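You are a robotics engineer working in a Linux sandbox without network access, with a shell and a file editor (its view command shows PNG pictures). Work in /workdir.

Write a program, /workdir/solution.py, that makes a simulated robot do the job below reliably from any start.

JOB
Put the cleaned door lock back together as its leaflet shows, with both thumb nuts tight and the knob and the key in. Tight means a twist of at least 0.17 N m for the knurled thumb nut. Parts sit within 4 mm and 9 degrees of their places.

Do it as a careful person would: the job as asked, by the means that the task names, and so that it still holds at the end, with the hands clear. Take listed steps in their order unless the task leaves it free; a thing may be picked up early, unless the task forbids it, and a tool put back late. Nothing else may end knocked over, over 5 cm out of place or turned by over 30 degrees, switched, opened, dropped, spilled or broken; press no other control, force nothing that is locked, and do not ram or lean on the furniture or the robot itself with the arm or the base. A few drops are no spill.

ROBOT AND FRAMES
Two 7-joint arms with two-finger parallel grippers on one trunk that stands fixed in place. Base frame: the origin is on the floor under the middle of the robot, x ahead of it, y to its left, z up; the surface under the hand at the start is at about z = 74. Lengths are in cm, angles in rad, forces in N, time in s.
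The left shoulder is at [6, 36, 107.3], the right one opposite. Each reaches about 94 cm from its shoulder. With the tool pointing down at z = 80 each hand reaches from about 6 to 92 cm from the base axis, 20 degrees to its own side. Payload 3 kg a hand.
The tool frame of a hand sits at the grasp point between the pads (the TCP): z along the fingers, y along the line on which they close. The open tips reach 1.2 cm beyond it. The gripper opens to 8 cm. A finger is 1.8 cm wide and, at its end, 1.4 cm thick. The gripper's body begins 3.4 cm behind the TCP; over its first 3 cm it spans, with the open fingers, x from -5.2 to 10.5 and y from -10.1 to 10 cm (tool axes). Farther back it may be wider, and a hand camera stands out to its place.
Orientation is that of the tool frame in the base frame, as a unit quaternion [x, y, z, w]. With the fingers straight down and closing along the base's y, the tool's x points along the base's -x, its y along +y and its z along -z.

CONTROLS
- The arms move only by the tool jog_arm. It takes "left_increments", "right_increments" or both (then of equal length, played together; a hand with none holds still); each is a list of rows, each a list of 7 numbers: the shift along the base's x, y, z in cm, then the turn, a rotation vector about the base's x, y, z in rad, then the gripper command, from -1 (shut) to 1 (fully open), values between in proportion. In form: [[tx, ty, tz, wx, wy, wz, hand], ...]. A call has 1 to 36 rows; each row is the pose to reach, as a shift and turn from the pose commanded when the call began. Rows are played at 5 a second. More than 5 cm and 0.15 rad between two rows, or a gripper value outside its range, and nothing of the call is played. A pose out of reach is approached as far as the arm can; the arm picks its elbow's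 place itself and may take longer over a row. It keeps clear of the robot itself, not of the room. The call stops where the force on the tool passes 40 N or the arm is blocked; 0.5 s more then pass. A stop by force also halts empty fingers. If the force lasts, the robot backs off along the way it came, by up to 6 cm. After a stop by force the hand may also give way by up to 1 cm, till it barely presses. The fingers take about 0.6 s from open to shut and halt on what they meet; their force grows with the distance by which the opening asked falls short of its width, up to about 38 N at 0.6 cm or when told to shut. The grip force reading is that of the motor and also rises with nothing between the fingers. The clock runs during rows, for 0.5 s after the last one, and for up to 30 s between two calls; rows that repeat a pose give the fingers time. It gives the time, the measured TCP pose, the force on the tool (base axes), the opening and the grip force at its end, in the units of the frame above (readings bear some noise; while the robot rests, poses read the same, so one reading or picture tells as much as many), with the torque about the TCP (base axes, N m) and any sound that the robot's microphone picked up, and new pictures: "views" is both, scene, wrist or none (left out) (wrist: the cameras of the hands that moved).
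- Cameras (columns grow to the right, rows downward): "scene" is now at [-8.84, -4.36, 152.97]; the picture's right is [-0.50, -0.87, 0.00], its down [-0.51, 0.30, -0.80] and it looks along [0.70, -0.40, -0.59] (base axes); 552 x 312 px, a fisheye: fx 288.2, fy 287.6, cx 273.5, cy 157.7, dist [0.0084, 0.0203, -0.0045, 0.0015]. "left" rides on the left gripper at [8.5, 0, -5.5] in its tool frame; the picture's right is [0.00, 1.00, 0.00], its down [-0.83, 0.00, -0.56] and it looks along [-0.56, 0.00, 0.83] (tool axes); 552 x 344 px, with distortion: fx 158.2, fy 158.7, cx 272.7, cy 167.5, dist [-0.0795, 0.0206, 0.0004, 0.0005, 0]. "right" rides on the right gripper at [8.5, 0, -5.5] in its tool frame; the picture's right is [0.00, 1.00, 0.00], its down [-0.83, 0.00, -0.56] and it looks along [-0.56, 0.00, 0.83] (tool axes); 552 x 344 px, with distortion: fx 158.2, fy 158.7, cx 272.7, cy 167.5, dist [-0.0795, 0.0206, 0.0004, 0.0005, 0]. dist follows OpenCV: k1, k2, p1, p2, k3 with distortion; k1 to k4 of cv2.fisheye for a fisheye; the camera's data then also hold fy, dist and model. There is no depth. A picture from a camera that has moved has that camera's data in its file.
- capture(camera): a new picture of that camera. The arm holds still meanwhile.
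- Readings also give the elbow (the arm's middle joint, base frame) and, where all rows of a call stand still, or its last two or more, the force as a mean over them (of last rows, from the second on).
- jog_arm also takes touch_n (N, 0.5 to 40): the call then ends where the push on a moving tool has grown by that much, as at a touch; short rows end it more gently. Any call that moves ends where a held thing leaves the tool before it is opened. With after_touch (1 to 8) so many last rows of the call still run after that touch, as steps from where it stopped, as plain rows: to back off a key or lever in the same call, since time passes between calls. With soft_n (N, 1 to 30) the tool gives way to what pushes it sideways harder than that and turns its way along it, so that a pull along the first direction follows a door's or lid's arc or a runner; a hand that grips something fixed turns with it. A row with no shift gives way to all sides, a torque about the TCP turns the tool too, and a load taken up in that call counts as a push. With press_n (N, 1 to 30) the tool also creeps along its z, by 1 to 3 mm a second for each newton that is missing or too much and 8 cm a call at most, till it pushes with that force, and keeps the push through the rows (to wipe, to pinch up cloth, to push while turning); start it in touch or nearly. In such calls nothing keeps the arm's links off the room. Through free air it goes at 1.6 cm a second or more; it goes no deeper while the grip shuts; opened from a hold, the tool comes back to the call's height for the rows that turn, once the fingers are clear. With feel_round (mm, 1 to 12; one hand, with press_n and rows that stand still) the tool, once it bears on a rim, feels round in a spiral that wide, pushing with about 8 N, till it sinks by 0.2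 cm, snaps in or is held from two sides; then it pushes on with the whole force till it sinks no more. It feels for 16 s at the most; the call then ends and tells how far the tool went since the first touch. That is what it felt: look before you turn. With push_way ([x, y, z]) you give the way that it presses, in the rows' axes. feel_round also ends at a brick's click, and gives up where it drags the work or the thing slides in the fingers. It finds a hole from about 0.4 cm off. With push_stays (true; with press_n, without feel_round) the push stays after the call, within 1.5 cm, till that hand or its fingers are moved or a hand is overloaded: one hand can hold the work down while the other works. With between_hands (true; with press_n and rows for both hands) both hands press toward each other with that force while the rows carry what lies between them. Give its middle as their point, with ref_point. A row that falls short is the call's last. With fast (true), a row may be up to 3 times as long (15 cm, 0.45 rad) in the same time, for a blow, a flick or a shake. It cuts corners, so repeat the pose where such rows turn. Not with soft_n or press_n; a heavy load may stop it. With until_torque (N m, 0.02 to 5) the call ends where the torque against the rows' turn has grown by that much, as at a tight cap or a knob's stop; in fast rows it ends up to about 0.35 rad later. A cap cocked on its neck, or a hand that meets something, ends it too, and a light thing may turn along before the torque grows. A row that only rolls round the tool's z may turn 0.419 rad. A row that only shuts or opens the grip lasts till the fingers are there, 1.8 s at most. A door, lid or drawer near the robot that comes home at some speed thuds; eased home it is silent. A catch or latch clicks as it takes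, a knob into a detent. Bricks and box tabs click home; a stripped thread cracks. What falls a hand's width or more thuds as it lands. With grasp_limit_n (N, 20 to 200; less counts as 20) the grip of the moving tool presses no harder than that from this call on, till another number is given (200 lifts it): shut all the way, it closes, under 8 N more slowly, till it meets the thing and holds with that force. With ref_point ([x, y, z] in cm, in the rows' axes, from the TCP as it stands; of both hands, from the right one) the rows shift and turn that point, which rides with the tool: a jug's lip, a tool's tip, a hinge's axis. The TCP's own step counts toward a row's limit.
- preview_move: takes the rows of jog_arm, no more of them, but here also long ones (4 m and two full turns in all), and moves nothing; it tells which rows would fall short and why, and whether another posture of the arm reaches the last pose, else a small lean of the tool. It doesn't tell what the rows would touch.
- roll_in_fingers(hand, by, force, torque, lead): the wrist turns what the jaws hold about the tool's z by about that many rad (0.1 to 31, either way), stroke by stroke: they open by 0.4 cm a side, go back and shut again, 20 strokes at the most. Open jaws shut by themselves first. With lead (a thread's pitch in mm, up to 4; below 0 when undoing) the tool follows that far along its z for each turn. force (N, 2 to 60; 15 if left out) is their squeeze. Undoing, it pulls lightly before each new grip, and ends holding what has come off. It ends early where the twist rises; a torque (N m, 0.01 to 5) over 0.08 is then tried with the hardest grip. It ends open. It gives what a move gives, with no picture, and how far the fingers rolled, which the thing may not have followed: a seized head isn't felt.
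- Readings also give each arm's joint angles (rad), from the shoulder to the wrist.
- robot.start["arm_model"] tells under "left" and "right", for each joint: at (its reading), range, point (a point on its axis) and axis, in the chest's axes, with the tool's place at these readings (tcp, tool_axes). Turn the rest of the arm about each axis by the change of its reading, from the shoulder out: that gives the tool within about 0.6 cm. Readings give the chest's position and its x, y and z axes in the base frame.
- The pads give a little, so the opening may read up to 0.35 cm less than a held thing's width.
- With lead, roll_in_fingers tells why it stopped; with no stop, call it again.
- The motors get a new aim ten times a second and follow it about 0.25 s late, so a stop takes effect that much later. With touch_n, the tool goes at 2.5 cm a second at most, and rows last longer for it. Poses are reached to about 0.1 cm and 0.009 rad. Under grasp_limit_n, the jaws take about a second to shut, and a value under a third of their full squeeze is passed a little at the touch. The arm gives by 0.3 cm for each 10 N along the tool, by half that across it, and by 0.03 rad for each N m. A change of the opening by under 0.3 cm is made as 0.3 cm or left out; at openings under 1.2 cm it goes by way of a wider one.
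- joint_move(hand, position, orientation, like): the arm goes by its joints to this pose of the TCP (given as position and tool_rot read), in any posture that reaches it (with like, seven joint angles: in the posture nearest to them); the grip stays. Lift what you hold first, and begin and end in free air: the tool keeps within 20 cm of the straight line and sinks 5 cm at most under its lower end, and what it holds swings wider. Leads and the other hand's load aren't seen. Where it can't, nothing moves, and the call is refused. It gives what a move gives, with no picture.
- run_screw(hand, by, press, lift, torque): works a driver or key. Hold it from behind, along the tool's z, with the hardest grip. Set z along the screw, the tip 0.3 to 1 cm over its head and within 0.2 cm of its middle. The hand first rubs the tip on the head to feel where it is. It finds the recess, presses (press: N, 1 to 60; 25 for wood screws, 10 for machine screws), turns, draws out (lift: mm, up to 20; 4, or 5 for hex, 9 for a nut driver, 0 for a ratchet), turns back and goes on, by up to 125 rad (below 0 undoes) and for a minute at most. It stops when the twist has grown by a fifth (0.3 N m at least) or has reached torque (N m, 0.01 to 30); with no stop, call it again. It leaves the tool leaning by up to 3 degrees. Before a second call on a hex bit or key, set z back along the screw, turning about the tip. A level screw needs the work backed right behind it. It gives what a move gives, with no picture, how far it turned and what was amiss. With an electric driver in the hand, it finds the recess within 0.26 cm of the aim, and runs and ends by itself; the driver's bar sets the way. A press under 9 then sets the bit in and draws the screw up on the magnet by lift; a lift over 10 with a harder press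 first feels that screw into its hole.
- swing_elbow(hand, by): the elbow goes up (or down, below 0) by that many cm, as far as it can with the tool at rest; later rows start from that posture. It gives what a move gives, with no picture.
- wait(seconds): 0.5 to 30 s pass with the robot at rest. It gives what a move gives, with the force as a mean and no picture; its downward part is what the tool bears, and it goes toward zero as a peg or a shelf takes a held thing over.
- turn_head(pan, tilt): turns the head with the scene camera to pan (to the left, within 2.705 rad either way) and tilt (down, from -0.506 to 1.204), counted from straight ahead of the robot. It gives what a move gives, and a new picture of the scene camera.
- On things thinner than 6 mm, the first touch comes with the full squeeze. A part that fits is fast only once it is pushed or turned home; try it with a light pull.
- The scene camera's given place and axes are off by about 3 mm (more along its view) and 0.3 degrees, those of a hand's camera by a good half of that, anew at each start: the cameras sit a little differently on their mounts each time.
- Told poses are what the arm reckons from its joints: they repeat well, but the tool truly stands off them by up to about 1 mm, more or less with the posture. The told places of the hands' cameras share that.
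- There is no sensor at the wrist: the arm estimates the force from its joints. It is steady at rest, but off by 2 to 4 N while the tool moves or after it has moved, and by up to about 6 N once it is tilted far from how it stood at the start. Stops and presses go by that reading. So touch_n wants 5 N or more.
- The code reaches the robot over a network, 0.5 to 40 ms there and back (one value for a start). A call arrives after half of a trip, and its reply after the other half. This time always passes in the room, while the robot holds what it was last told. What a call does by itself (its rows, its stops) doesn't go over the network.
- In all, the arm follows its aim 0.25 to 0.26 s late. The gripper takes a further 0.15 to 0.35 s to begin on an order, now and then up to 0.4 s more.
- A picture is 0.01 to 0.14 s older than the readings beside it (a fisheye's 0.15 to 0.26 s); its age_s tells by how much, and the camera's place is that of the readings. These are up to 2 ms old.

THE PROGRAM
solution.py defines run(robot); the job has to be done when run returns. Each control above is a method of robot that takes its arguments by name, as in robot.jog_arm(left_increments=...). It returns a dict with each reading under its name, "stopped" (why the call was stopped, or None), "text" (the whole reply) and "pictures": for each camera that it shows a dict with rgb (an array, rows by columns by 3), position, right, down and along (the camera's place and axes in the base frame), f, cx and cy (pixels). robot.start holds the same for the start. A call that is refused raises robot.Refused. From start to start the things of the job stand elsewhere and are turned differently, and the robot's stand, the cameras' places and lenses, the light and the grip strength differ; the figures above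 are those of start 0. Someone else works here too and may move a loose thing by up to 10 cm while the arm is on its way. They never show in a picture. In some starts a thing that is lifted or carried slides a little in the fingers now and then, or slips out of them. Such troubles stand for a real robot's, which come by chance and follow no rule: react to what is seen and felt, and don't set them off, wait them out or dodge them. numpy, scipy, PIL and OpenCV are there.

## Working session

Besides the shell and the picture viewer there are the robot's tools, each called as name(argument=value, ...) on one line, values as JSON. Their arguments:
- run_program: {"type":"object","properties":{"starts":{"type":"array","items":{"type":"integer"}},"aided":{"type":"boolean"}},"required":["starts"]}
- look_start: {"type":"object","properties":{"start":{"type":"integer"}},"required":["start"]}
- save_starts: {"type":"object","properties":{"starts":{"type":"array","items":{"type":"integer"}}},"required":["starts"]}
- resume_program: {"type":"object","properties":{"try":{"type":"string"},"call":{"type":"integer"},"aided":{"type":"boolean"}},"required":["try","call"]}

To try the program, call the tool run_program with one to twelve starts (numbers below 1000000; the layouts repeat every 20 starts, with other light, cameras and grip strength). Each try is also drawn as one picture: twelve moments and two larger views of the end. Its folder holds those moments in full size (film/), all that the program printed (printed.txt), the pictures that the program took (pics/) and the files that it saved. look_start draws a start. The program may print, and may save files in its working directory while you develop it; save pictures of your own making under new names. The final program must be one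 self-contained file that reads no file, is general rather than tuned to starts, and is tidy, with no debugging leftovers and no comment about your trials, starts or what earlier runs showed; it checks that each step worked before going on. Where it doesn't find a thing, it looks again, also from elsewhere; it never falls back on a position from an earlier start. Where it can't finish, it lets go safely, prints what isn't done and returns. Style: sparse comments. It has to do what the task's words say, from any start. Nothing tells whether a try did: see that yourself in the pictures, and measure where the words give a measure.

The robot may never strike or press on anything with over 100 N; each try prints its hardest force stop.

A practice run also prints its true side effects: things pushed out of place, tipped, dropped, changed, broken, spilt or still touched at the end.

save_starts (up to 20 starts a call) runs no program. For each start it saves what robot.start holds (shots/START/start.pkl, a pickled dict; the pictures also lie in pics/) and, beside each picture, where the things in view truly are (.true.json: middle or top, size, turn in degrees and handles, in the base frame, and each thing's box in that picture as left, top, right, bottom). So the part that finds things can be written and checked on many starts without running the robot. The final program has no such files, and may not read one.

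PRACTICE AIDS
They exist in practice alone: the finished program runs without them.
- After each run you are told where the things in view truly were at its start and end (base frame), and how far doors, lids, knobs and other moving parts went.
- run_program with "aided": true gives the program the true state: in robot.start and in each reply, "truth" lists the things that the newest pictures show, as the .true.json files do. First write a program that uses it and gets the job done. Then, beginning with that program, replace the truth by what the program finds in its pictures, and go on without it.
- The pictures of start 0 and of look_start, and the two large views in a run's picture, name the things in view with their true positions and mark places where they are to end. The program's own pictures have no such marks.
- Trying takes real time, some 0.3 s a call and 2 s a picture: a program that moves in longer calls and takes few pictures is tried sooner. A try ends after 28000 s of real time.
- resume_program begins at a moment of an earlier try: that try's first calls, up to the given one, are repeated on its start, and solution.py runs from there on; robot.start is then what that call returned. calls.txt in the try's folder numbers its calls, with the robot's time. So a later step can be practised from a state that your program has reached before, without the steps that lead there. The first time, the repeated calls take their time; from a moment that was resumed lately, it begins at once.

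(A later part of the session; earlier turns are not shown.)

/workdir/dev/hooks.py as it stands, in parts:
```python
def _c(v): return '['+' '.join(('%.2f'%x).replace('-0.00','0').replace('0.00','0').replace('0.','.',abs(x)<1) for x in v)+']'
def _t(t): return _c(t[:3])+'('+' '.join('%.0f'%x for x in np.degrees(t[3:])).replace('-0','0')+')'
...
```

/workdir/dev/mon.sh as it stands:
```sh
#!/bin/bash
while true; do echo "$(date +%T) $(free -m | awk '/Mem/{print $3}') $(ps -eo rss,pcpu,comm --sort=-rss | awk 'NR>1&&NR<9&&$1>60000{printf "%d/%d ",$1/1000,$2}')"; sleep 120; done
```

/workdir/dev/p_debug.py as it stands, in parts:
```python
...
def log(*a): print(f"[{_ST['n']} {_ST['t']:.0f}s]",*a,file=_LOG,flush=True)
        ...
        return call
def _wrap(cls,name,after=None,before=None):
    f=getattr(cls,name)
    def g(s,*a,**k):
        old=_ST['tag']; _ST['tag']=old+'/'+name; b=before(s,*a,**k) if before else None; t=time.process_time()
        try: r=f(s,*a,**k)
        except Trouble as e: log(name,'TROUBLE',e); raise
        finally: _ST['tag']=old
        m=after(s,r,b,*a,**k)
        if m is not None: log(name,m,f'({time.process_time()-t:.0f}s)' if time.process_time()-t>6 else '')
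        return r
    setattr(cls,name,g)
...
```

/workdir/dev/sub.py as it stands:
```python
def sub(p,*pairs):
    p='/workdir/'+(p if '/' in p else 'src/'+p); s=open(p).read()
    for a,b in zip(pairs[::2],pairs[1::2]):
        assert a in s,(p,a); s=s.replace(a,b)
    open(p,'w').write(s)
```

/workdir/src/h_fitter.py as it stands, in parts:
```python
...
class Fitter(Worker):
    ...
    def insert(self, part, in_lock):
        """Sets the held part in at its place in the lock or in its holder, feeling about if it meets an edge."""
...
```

```bash
cd /workdir; ls; ls dev
```

```text
dev
pics
runs
shots
solution.py
src
start0
tmp
base.py
build.py
crop.py
data.py
hooks.py
lay.py
lg.sh
lib.py
m_case.py
m_case2.py
m_knob.py
m_parts.py
meas.py
mkscenes.py
mon.sh
ov.py
p_collect.py
p_debug.py
p_hand.py
p_leaf.py
p_tour.py
rec.py
stat.py
sub.py
t10.py
t11.py
t12.py
t2.py
t3.py
t4.py
t5.py
t6.py
t7.py
t8.py
t9.py
t_cal.py
t_col.py
t_fit.py
t_ik.py
tab.py
tlie.py
tplan.py
util.py
v1.py
v10.py
v2.py
v3.py
v4.py
v5.py
v6.py
v7.py
v8.py
v9.py
why.py
```

```bash
cd /workdir; python - <<'E'
import sys; sys.path.insert(0,'dev')
from sub import sub
sub('dev/hooks.py',".replace('0.','.',abs(x)<1)",".replace('0.','.',int(abs(x)<1))")
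sub('dev/p_debug.py',"""old=_ST['tag']; _ST['tag']=old+'/'+name; b=before(s,*a,**k) if before else None; t=time.process_time()""","""old=_ST['tag']; _ST['tag']=old+'/'+name; b=_safe(before,s,*a,**k) if before else None; t=time.process_time()""",
"m=after(s,r,b,*a,**k)","m=_safe(after,s,r,b,*a,**k)",
"def _wrap(","""def _safe(f,*a,**k):
    try: return f(*a,**k)
    except Trouble: raise
    except Exception as e: log('HOOK',repr(e)); return None
def _wrap(""")
E
cat src/d_arm.py src/g_worker.py; ps aux | grep mon.sh | head -3
```

```text
WORK_SPOT = (45, -5, 74.9)
CAMERA = np.array([8.5, 0, -5.5])


def camera_at(point, yaw, pitch=0.0):
    """The tool pose that puts the hand's camera at a point."""
    axes = tool_axes(yaw, pitch)
    return frame(point - axes @ CAMERA, axes)


class Arm:
    """One arm with its hand camera. Its poses are in the board's frame, which it takes to lie at origin."""

    def __init__(self, robot, side):
        self.robot, self.side = robot, side
        self.outward = 1 if side == "left" else -1
        model = robot.start["arm_model"][side]
        chest = frame(robot.start["chest position"], np.array(robot.start["chest axes"]).T)
        self.zero, self.limits = np.array(model["at"]), np.array(model["range"])
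        self.pivots, self.axes = apply(chest, model["point"]), unit(np.array(model["axis"]) @ chest[:3, :3].T)
        self.zero_pose = chest @ frame(model["tcp"], Rotation.from_matrix(np.array(model["tool_axes"]).T).as_matrix())
        self.mount, self.origin, self.calibrated = np.eye(4), frame(WORK_SPOT), False
        self.read(robot.start)
        self.commanded, self.opening = self.told, 8.0

    @property
    def pose(self):
        return inv(self.origin) @ self.told

    @property
    def aim(self):
        return inv(self.origin) @ self.commanded

    def read(self, reply):
        def own(name):
            return np.array(reply[f"{self.side}_{name}"])

        self.told = frame(own("position"), Rotation.from_quat(own("tool_rot")).as_matrix())
        self.joints, self.width = own("joint angles"), float(own("width"))
        self.force, self.torque = own("contact_force"), own("ft_torque")
        return reply

    def chain(self, joints):
        """The tool's pose, and each joint's pivot and axis."""
        moved, pivots, axes = np.eye(4), [], []
        for pivot, axis, by in zip(self.pivots, self.axes, joints - self.zero):
            pivots.append(apply(moved, pivot))
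            axes.append(moved[:3, :3] @ axis)
            spin = turn(axis * by)
            moved = moved @ frame(pivot - spin @ pivot, spin)
        return moved @ self.zero_pose, np.array(pivots), np.array(axes)

    def solve(self, pose, joints):
        """Joint angles for a pose, with the third joint left as it is."""
        joints, free = np.array(joints, float), [0, 1, 3, 4, 5, 6]
        for _ in range(25):
            at, pivots, axes = self.chain(joints)
            error = np.r_[(pose[:3, 3] - at[:3, 3]) / 30, cv2.Rodrigues(pose[:3, :3] @ at[:3, :3].T)[0].ravel()]
            if np.abs(error).max() < 1e-3:
                joints[6] = (joints[6] - self.limits[6].mean() + np.pi) % (2 * np.pi) - np.pi + self.limits[6].mean()
                return joints
            jacobian = np.c_[np.cross(axes, at[:3, 3] - pivots) / 30, axes][free]
            step = np.linalg.solve(jacobian @ jacobian.T + 1e-4 * np.eye(6), jacobian @ error)
            joints[free] += step * min(1, 0.6 / np.abs(step).max())
        return None

    def posture(self, pose, caution=1.0):
        """A posture clear of the joints' ends, with the elbow up and not out toward the room."""
        pose = self.origin @ pose
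        to = pose[:3, 3] - self.pivots[0]
        heading = np.arctan2(to[1], to[0]) * self.axes[0, 2]
        guess = np.array([heading, 0.4, 0, 2.2, 0, 0.6, 0])
        guess[6] = rotvec(inv(self.chain(guess)[0]) @ pose)[2]
        for swing in (0, 0.3, -0.3, 0.6, -0.6, 0.9, -0.9):
            guess[2] = swing
            joints = self.solve(pose, guess)
            if joints is None:
                if swing == 0:
                    return None
                continue
            margin = np.minimum(joints - self.limits[:, 0], self.limits[:, 1] - joints)
            elbow_out = (self.chain(joints)[1][3, 1] - self.pivots[0, 1]) * self.outward
            if np.all(margin + 0.1 * (1 - caution) > [0.1, 0.1, 0.1, 0.015, 0.1, 0.1, 0.25]) and elbow_out < 3.5:
                return joints
        return None

    def swing_to(self, pose):
        joints, pose = self.posture(pose), self.origin @ pose
        if joints is None:
            raise Trouble(f"the {self.side} arm can't reach that far")
        try:
            reply = self.robot.joint_move(hand=self.side, position=pose[:3, 3].tolist(), like=joints.tolist(),
                                          orientation=Rotation.from_matrix(pose[:3, :3]).as_quat().tolist())
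        except self.robot.Refused as refusal:
            raise Trouble(f"the {self.side} arm can't get there: {refusal}") from None
        self.commanded = self.told if self.read(reply)["stopped"] else pose
        if reply["stopped"]:
            raise Trouble(f"the {self.side} arm was stopped: {reply['stopped']}")

    def straighten(self, height):
        """Takes out, at a safe height, the twist that the upper arm has gathered."""
        raised = shifted(self.aim, Z * max(0, height - self.aim[2, 3]))
        joints = self.posture(raised)
        if joints is not None and abs(joints[2] - self.joints[2]) > 0.8 and not self.move(raised, 4.5, rest=0):
            self.swing_to(raised)

    def follow(self, poses, **options):
        """Goes through the poses, a fifth of a second each; tells why it stopped on the way, if it did."""
        bridge = []
        while poses:
            way = [self.origin @ pose for pose in bridge + poses[:20]]
            rows = [[*twist_between(self.commanded, pose).tolist(), self.opening / 4 - 1] for pose in way]
            reply = self.read(self.robot.jog_arm(**{f"{self.side}_increments": rows}, **options))
            short, done = "out of reach" in reply["text"], len(way)
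            self.commanded = self.told if reply["stopped"] or short else way[-1]
            if short:
                done -= np.argmin([np.linalg.norm(twist_between(self.told, pose) * np.repeat([1, 10], 3)) for pose in way[::-1]])
            if reply["stopped"] or np.linalg.norm((self.told - way[done - 1])[:3, 3]) > 2.5:
                return (reply["stopped"] or "out of reach").split(";")[0]
            poses = poses[max(1, done - len(bridge)):]
            bridge = self.line_to(poses[0], 4.5)[:-1] if short and poses else []
        return None

    def line_to(self, pose, step=3.0, start=None):
        start = self.aim if start is None else start
        twist = twist_between(start, pose)
        count = int(np.ceil(max(np.linalg.norm(twist[:3]) / step, np.linalg.norm(twist[3:]) / 0.14, 0.5)))
        return [twisted(start, twist * (i + 1) / count, start[:3, 3]) for i in range(count)]

    def way_to(self, goal, step):
        """Poses from here to the goal, much as turning each joint evenly would give them."""
        joints = next((found for found in (self.posture(goal, caution) for caution in (1, 0)) if found is not None), None)
        if joints is None:
            raise Trouble(f"the {self.side} arm can't reach that far")
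        count = max(np.linalg.norm((goal - self.aim)[:3, 3]) / step, np.abs(joints - self.joints).max() / 0.1)
        shares = np.linspace(0, 1, int(count) + 2)
        way = [inv(self.origin) @ self.chain(self.joints + share * (joints - self.joints))[0] for share in shares]
        first, last = twist_between(way[0], self.aim), twist_between(way[-1], goal)
        return [twisted(pose, first + share * (last - first), pose[:3, 3]) for share, pose in zip(shares, way)]

    def move(self, pose, step=3.0, rest=1, **options):
        return self.follow(self.line_to(pose, step) + [pose] * rest, **options)

    def settle(self, pose, within=0.035):
        """Goes to the pose and takes out what friction leaves of the way."""
        self.move(pose, step=1.5)
        for _ in range(3):
            error = twist_between(self.pose, pose)
            if np.linalg.norm(error[:2]) < within and abs(error[2]) < 0.1 and np.linalg.norm(error[3:]) < within / 7:
                break
            self.move(twisted(self.aim, 0.8 * np.clip(error, -0.15, 0.15), self.aim[:3, 3]))

    def set_opening(self, opening):
        self.opening = float(np.clip(opening, 0, 8))
        return self.follow([self.aim] * 3)

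    def roll(self, **options):
        reply = self.read(self.robot.roll_in_fingers(hand=self.side, **options))
        self.commanded, self.opening = self.told, self.width
        return reply["stopped"]

    def look(self):
        return View(self.robot.capture(camera=self.side)["pictures"][self.side], self)


PARKED = {"left": frame((33, 34, 120), tool_axes(0)), "right": frame((40, -52, 105), tool_axes(0))}
TALLEST = 7.2


class Worker:
    """Moves one arm at a time about the scene, and looks with it, while the other waits aside."""

    def __init__(self, robot):
        self.scene, self.right, self.left = Scene(), Arm(robot, "right"), Arm(robot, "left")
        self.arm, self.held, self.in_hand, self.case_lost = self.right, None, None, False
        self.rows = itertools.cycle([(-19, -6, 7), (-22, -2, 12), (-14, -2, 10)])

    def begin(self):
        for arm in (self.left, self.right):
            self.rise(arm)
        self.park(self.left)
        for spot in ((-5, 0, 31), (-5, -14, 31), (-5, 14, 31), (5, 0, 28), (-14, 0, 28)):
            self.arm.swing_to(camera_at(np.array(spot), 0, rad(15)))
            lock, support = find_case(self.arm.look())
            if support > 0.28:
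                self.right.origin = self.left.origin = self.right.origin @ lock
                return self.calibrate()
        raise Trouble("the lock case is not to be seen")

    def rise(self, arm):
        arm.move(shifted(arm.aim, Z * max(0, 20 - arm.aim[2, 3])), step=4.5)

    def park(self, arm):
        self.rise(arm)
        arm.swing_to(inv(arm.origin) @ PARKED[arm.side])

    def use(self, arm):
        if arm is not self.arm:
            self.park(self.arm)
            self.arm = arm
            arm.swing_to(camera_at(np.array([0, -6, 28]), rad(90)))
        if not arm.calibrated:
            self.calibrate()

    def calibrate(self):
        """Finds the camera's seat and the lock's place from views all round, and its height by a touch on the rim."""
        arm, lock, views = self.arm, self.scene.lock, []
        for bearing, yaw in ((-50, -45), (10, 20), (50, 90), (130, 90), (180, 180), (240, 225)):
            pose = lock @ camera_at(Z * 14.3 - turn(Z * rad(bearing)) @ X * 6.5, rad(yaw))
            if arm.posture(pose) is not None and self.scene.heights().room(pose, 8, 0.8) > 0:
                self.travel(pose, 8)
                views.append(arm.look())
        if arm is self.right:
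            calibrate(arm, views, lock, [])
            above = frame((0, CASE.low[1] + 0.2, RIM + 2.2), tool_axes(rad(90)))
            self.travel(above, 0)
            arm.move(shifted(above, -2 * Z), step=0.1, touch_n=5)
            arm.origin = shifted(arm.origin, Z * (arm.pose[2, 3] - RIM - 1.33))
            self.left.origin = arm.origin
        if calibrate(arm, views, lock, self.scene.things()[1:]) < 0.3:
            raise Trouble("the case doesn't look as it should")
        arm.calibrated = True

    def room(self, heights, tool):
        gap = heights.room(tool, self.arm.opening, 0.5)
        if self.held is None:
            return min(gap, tool[2, 3] - TALLEST - 0.3)
        points = apply(tool @ self.in_hand, self.held.shape.skin)
        return min(gap, heights.gap(points, 0.6) - 0.08 * self.held.shape.radius, points[:, 2].min() - 1.5)

    def travel(self, goal, opening=None):
        """Goes up, across and down, clear of everything; an empty hand takes the new opening once it is up."""
        arm, heights, step = self.arm, self.scene.heights(self.held), 4.5 if self.held is None else 2.5
        if self.held is None:
            arm.straighten(TALLEST + 6)
        way = arm.way_to(goal, 0.8 * step)
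        cruise = max(pose[2, 3] + 1.2 - self.room(heights, pose) for pose in way)
        way = [shifted(pose, Z * max(0, cruise - pose[2, 3])) for pose in way]
        stop = arm.move(way[0], step, rest=0) if way[0][2, 3] > arm.aim[2, 3] + 0.5 else None
        arm.opening = arm.opening if opening is None else opening
        way = [arm.aim] + way[1:] + [way[-1]]
        stop = stop or arm.follow([pose for a, b in zip(way, way[1:]) for pose in arm.line_to(b, step, a)])
        if not stop and way[-1][2, 3] > goal[2, 3] + 0.01:
            stop = arm.move(goal, 0.5, touch_n=8) if goal[2, 3] < TALLEST else arm.move(goal, step)
        if stop:
            raise Trouble(f"the {arm.side} arm was stopped on its way: {stop}")

    def viewpoint(self, centre, whole, taken):
        """A pose from which to see the centre and, if may be, the whole round it, not at the bearings taken; and its bearing."""
        def off(a, b):
            return abs((a - b + np.pi) % (2 * np.pi) - np.pi)

        def cost(option):
            bearing, yaw, radius = option
            crowding = sum(max(0, rad(80) - off(bearing, other)) for other in taken)
            cut_off = max(0, ((centre - whole) @ turn(Z * yaw)[:, 0]).max() - radius * np.cos(bearing - yaw) - 2.8)
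            return 4 * crowding + 0.6 * cut_off + off(yaw, facing) - 0.1 * off(bearing, yaw) + 0.4 * abs(radius - 8.5)

        heights, facing = self.scene.heights(), np.arctan2(*-self.arm.aim[1::-1, 0])
        options = [(yaw + aside, yaw, radius) for yaw in rad(np.arange(0, 360, 30))
                   for aside in rad([-80, -55, -30, 0, 30, 55, 80]) for radius in (8.5, 5, 12)]
        for bearing, yaw, radius in sorted(options, key=cost):
            pose = camera_at(centre * [1, 1, 0] + Z * 14.5 - turn(Z * bearing) @ X * radius, yaw)
            if heights.room(pose, 8, 0.6) > 0 and self.arm.posture(pose) is not None:
                return pose, bearing
        raise Trouble("there is nowhere to look from")

    def look_round(self, centre, whole, taken):
        views = []
        for _ in range(3):
            pose, bearing = self.viewpoint(centre, whole, taken)
            self.travel(pose, 8)
            views.append(self.arm.look())
            taken.append(bearing)
        return views

    def survey(self, sought=None):
        """Looks the whole table over, each time from other spots, and finds the case and the loose parts anew."""
        self.use(self.right)
        scene, views = self.scene, []
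        for y, way in zip(next(self.rows), (1, -1, 1)):
            if y > 0:
                scene.map_surroundings(views)
            for x in (-22 * way, 0, 22 * way):
                for back, yaw in itertools.product((0, 4, 8), (90, 120, 60, 150, 30)):
                    pose = camera_at(np.array([x - np.sign(x) * back, y, 22]), rad(yaw), rad(10))
                    if scene.heights().room(pose, 8, 0.8) > 0.5 and self.arm.posture(pose) is not None:
                        self.travel(pose, 8)
                        views.append(self.arm.look())
                        break
        scene.map_surroundings(views)
        central = sorted(views, key=lambda view: np.linalg.norm(view.eye - scene.lock[:3, 3]))[:3]
        self.case_lost = False
        if scene.track_lock(central, [scene.lock]) < 0.3:
            scene.track_lock(central, [find_case(view)[0] @ turned for view in central for turned in spins(Z, 2)])
        scene.survey(views, [part for part in scene.loose if not part.sure or scene.gone(part, views)], sought)

    def find(self, part):
        """Makes sure from near by how a loose part lies, and that nothing round it has been moved."""
        self.use(self.right)
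        scene = self.scene
        if part.pose is None:
            self.survey()
        for attempt in range(6):
            spot, whole, taken = part.centre, apply(part.pose, part.shape.corners), []
            views = self.look_round(spot, whole, taken)
            pose, merit = scene.inspect(part, views)
            if merit < part.least + 0.05 and (part.astray or merit > 0.35):
                views += self.look_round(spot, whole, taken)
                pose, merit = max((scene.inspect(part, views, astray) for astray in (False, True)), key=SCORE)
            if merit < part.least:
                part.not_at = part.not_at[-2:] + [spot]
                self.survey(part)
                if part.astray and attempt == 1:
                    part.pose = scene.lock @ frame(Z * RIM / 2 - part.shape.centre)
                continue
            part.pose, part.merit = pose, merit
            part.sure = np.linalg.norm((part.centre - spot)[:2]) < 3
            if attempt == 0 and any(other.merit > other.least and scene.gone(other, views) for other in scene.loose):
                self.survey(part)
            if part.sure:
                part.not_at = []
                return
        raise Trouble(f"the {part.name} is not to be found")
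agent     5710  0.0  0.0   4320  2632 ?        S    01:17   0:00 grep mon.sh
```

```bash
cd /workdir; cat src/h_fitter.py
```

```text
# Doubts about a held part, in the tool's axes.
IN_FINGERS = np.array([0.03, 0.01, 0.003, 0.002, 0.004, 0.002])
ROUND_IN_FINGERS = {COVER: np.array([0.03, 0.01, 0.003, 0.004, 0.004, 0.015]),
                    KEY: np.array([0.03, 0.01, 0.003, 0.02, 0.005, 0.02]),
                    KNOB: np.array([0.03, 0.01, 0.003, 0.02, 0.02, 0.03])}
SLIDING = np.array([0.03, 0.01, 0.2, 0.003, 0.1, 0.003])
SPINNING = np.array([0.1, 0.1, 0.01, 1e-4, 1e-4, 0.1])
ALONG_TABLE = np.array([0.1, 0.1, 1e-5, 1e-5, 1e-5, 0.01])
FEELING = ((0, 0), (0.1, 0), (-0.1, 0), (0, 0.09), (0, -0.09), (0.2, 0), (-0.2, 0))
FEELING_FOR_NOTCH = ((0, 0), (0, 0.1), (0, -0.1), (0.15, 0), (-0.15, 0), (0, 0.2), (0, -0.2))
TIGHT, PITCH = 0.22, 1.0


class Fitter(Worker):
    """Picks the parts up and puts them in. gripped is the held part's pose in the tool frame, in_hand the same as last seen."""

    def __init__(self, robot):
        super().__init__(robot)
        self.planner = Planner(self.scene, self.right, self.left)
        self.gripped = None

    def grip(self, move):
        self.use(move.arm)
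        arm, part, grip = move.arm, move.part, move.grip
        self.travel(move.pose @ grip.tool @ frame(-2.2 * Z), move.opening)
        pose, support = fit(part.shape, move.pose, [arm.look()], ALONG_TABLE, others=self.scene.blockers(part))
        part.sure = False
        if support < 0.15 or part.apart(pose, move.pose) > 0.5:
            raise Trouble(f"the {part.name} isn't where it was")
        tool = pose @ grip.tool
        arm.settle(tool @ frame(-2.2 * Z), 0.08)
        bias = np.clip((arm.aim - arm.pose)[:3, 3], -0.15, 0.15) * [1, 1, 0]
        way = [shifted(tool @ frame(-back * Z), bias) for back in (1.8, 1.5, 1.2, 0.95, 0.75, 0.55, 0.4, 0.25, 0.12, 0)]
        arm.follow(way, touch_n=7)
        if np.abs((inv(tool) @ arm.pose)[:3, 3]).max() > 0.35:
            raise Trouble(f"the fingers didn't get down to the {part.name}")
        arm.set_opening(0)
        if not -0.45 < arm.width - grip.width < 0.3 or arm.width < 0.2:
            raise Trouble(f"the grip on the {part.name} failed")
        self.gripped = self.in_hand = frame((inv(arm.pose) @ tool)[:3, 3] * [1, 0, 1]) @ inv(grip.holding)

    def step(self, tool, step, force=7):
        """Goes straight to a pose or to a touch on the way, with the part still in the fingers; tells whether it touched."""
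        stop = self.arm.move(tool, step, touch_n=force)
        if self.arm.width < 0.2 or "left the tool" in (stop or ""):
            raise Trouble(f"the {self.held.name} slipped out")
        return bool(stop)

    def lift(self, part):
        self.held = part
        sunk = -self.scene.heights(part).gap(apply(part.pose, part.shape.skin), 0.3)
        if self.step(shifted(self.arm.aim, Z * max(1.6, sunk + 0.3)), 0.3, 15):
            raise Trouble(f"the {part.name} is caught")
        self.check_hold()

    def check_hold(self):
        """Finds the held part in a new picture, which it returns."""
        part, view = self.held, self.arm.look()
        tool = view.tool

        def seen(in_hand, play, reaches=(3, 2, 1.5, 1.5)):
            pose, support = fit(part.shape, tool @ in_hand, [view], play, tool[:3, :3], reaches=reaches)
            return inv(tool) @ pose, support

        play = ROUND_IN_FINGERS.get(part.shape, IN_FINGERS)
        self.in_hand, support = seen(self.gripped, play)
        slides = [frame(Z * down, turn(Y * rad(pitch))) for down, pitch in ((0, 0), (0.5, 0), (0, 10), (0, -10), (0, 22), (0, -22))]
        slid, better = max((seen(slide @ self.gripped, SLIDING, (6, 4, 3, 2, 1.5, 1.5)) for slide in slides), key=SCORE)
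        if better > max(support + 0.12, 0.35) and part.apart(slid, self.gripped) > 0.35:
            pivot = np.linalg.norm(twist_between(self.gripped, slid)[3:])
            self.gripped = self.in_hand = slid
            if pivot > rad(16) or part.shape is NUT:
                raise Trouble(f"the {part.name} has slid in the fingers")
        elif max(support, better) < 0.18:
            raise Trouble(f"the {part.name} is not in the fingers as it was taken")
        if part.shape is KNOB:
            self.square_up(view)
        return view

    def square_up(self, view):
        """Finds the heading of the held knob's spindle."""
        held = view.tool @ self.in_hand
        guesses = [held @ frame(axes=turn(Z * rad(by))) for by in (0, 22, -22, 45)]
        fits = [fit(SPINDLE, guess, [view], SPINNING, held[:3, :3], [(KNOB, guess)], (2, 1.5, 1.5)) for guess in guesses]
        pose, support = max(fits, key=SCORE)
        if support < fits[0][1] + 0.12:
            pose, support = fits[0]
        spin = rotvec(inv(held) @ pose)[2]
        if support > 0.55 and abs(spin) > rad(9):
            self.gripped, self.in_hand = (other @ frame(axes=turn(Z * spin)) for other in (self.gripped, self.in_hand))

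    def check_case(self, view):
        """Follows the case in a view past the held part."""
        scene, part = self.scene, self.held
        others = scene.things(part)[1:] + [(part.shape, view.tool @ self.in_hand)]
        lock, support = fit(CASE, scene.lock, [view], ALONG_TABLE / 5, others=others, reaches=(2.5, 1.5, 1.5))
        if support < 0.3 and part.shape is not COVER:
            lock, support = fit(CASE, scene.lock, [view], LEVEL, others=others, reaches=(8, 5, 3, 2, 1.5))
        if support > 0.25:
            scene.move_lock(lock)
        elif part.shape is not COVER:
            self.case_lost = True
            raise Trouble("the case isn't where it was")

    def target(self, part):
        """A part's place, suited to how its neighbours lie."""
        scene = self.scene
        place, latch, follower = scene.place(part), scene.named("latch"), scene.named("follower")
        if part.shape is SPRING:
            return place @ frame(X * (inv(scene.place(latch)) @ latch.pose)[0, 3] / 2)
        if part.shape is KNOB:
            return place @ frame(axes=turn(Z * twist_between(place, follower.nearest(follower.pose, place))[5] / 2))
        return place

    def insert(self, part, in_lock):
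        """Sets the held part in at its place in the lock or in its holder, feeling about if it meets an edge."""
        arm = self.arm
        depth = 0.35 + (part.entry - part.place[2, 3] if in_lock else HOLDERS.high[2] - part.stand[2, 3])
        seat, leeway = {NUT: (0.37, 0.85), COVER: (-0.2, 0.24), SPRING: (-0.12, 0.42)}.get(part.shape, (-0.12, 0.35))

        def tool_at(height, ahead=0, aside=0, yaw=0):
            place = self.target(part) if in_lock else part.stand
            tool = place @ frame(Z * height, turn(Z * yaw)) @ inv(self.in_hand)
            return shifted(tool, unit(np.cross(tool[:3, 1], -Z)) * ahead + tool[:3, 1] * aside)

        def aim():
            view = self.check_hold()
            if in_lock:
                self.check_case(view)

        self.travel(tool_at(max(depth + 0.7, 3.2)))
        aim()
        self.step(tool_at(depth), 0.3)
        feeling = FEELING_FOR_NOTCH if part.shape in (DEAD_BOLT, LATCH) else FEELING
        for offset, yaw in itertools.product(feeling, rad([0, 8, -8] if part.shape is KNOB and in_lock else [0])):
            aim()
            arm.settle(tool_at(depth, *offset, yaw))
            above = arm.aim
            self.step(shifted(above, Z * (tool_at(seat) - above)[2, 3]), 0.09, 9)
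            if (arm.pose - tool_at(leeway))[2, 3] < 0:
                return
            self.step(above, 0.4, 20)
        raise Trouble(f"the {part.name} doesn't go in")

    def set_down(self, goal):
        tool = goal @ inv(self.in_hand)
        self.travel(shifted(tool, 1.2 * Z))
        self.step(tool, 0.1, 6)

    def let_go(self, part, slack):
        arm = self.arm
        part.pose, self.held = arm.pose @ self.in_hand, None
        arm.set_opening(max(1.5, arm.width + 0.1 + 2 * slack))
        arm.move(arm.aim @ frame(-2.5 * Z), step=0.5, rest=0)

    def tighten(self):
        """Runs the nut between the fingers down its stud, and tells whether it then takes the twist that counts as tight."""
        arm, self.held = self.arm, None
        for _ in range(6):
            stop = arm.roll(by=30, torque=0.15, lead=PITCH)
            if stop and "torque" not in stop:
                return False
            if stop and self.prove():
                return True
        return False

    def prove(self):
        """Turns the nut on by small steps till the twist at rest has grown enough; tells whether it did."""
        arm = self.arm

        def twist_after(by):
            arm.move(arm.aim @ frame(axes=turn(Z * by)), rest=2)
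            return arm.torque[2]

        twist_after(-0.2)
        slack = twist_after(0.05)
        arm.set_opening(0)
        return arm.width > 1.9 and any(twist_after(0.012) - slack > TIGHT for _ in range(25))

    def verify(self, part):
        """Looks whether the part sits in its place, and how the others do."""
        scene = self.scene
        views = self.look_round(apply(scene.place(part), part.shape.centre), apply(scene.lock, CASE.corners), [])
        yaws = rad(np.arange(0, -41, -5) if part.shape is NUT else [0])
        self.case_lost = scene.track_lock(views, [twisted(scene.lock, np.r_[0, 0, 0, Z * yaw], part.centre) for yaw in yaws]) < 0.3
        for other in scene.parts:
            if other.fitted and (other.tall or not scene.named("cover").fitted):
                pose, support, seated = scene.seating(other, views)
                other.pose, other.fitted = pose if seated else other.pose, seated or not other.tall
        pose, support, seated = scene.seating(part, views)
        part.pose = pose if support > 0.25 else part.pose
        return seated

    def carry_out(self, move):
        part = move.part
        on_stud = part.shape is NUT and np.abs((move.pose - self.scene.place(part))[:3, 3] / [0.4, 0.4, 0.9]).max() < 1
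        self.grip(move)
        part.astray = move.goal is None
        if not on_stud:
            self.lift(part)
        if move.goal is None:
            if not on_stud:
                self.insert(part, True)
            fast = part.shape is not NUT or self.tighten()
            self.let_go(part, 0.22 + 0.6 * (part.entry > 2.3))
            part.fitted = self.verify(part) and fast
        elif move.goal is part.stand:
            self.insert(part, False)
            self.let_go(part, 0.8)
        else:
            self.set_down(move.goal)
            self.let_go(part, 0.5)

    def put_back(self, part):
        part.pose = self.arm.pose @ self.in_hand
        if part.tall and part.pose[2, 2] > 0.5:
            try:
                self.insert(part, False)
                return self.let_go(part, 0.8)
            except Trouble as trouble:
                print(trouble)
        if self.arm.width > 0.2:
            self.set_down(self.planner.putting_down(part, self.in_hand, self.arm))
            self.let_go(part, 0.6)

    def recover(self):
        """Lays down what the hand still holds, and gets the hand clear."""
        arm, part = self.arm, self.held
        for _ in range(2):
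            if self.held is not None:
                arm.set_opening(0)
            if self.held is not None and arm.width > 0.2:
                try:
                    self.put_back(part)
                except Trouble as trouble:
                    print(trouble)
        if self.held is not None:
            pose = arm.pose @ self.in_hand
            if arm.width > 0.2:
                arm.move(shifted(arm.aim, -Z * (pose[2, 3] + 2)), 0.3, touch_n=6)
            part.pose, part.astray, self.held = shifted(pose, -Z * pose[2, 3]), True, None
        if arm.aim[2, 3] < TALLEST or arm.opening == 0:
            arm.set_opening(max(arm.opening, arm.width + 0.6 * (arm.width > 0.2)))
            arm.move(arm.aim @ frame(-2.5 * Z), step=0.5)

    def advance(self, part):
        """Does the next thing that brings a part nearer to its place."""
        if not self.right.calibrated:
            self.begin()
        if self.case_lost:
            self.survey()
        for other in self.scene.loose:
            if not other.sure and (other.astray or other is part):
                self.find(other)
        move = self.planner.next_move(part)
        if not move.part.sure:
            return self.find(move.part)
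        try:
            self.carry_out(move)
        except Trouble:
            self.planner.distrust(move)
            raise

    def install(self, part):
        for _ in range(14):
            try:
                self.advance(part)
            except Trouble as trouble:
                print(trouble)
                part.sure = False
                self.recover()
            if part.fitted:
                return
        raise Trouble(f"giving up on the {part.name}")

    def withdraw(self):
        for _ in range(2):
            try:
                return self.park(self.arm)
            except Trouble as trouble:
                print(trouble)


def run(robot):
    fitter = Fitter(robot)
    scene = fitter.scene
    try:
        for _ in range(len(scene.parts) + 2):
            if scene.loose:
                fitter.install(scene.loose[0])
    except Trouble as trouble:
        print(trouble)
    fitter.withdraw()
    print(f"Not done: {', '.join(part.name for part in scene.loose)}." if scene.loose else "The lock is together.")
```

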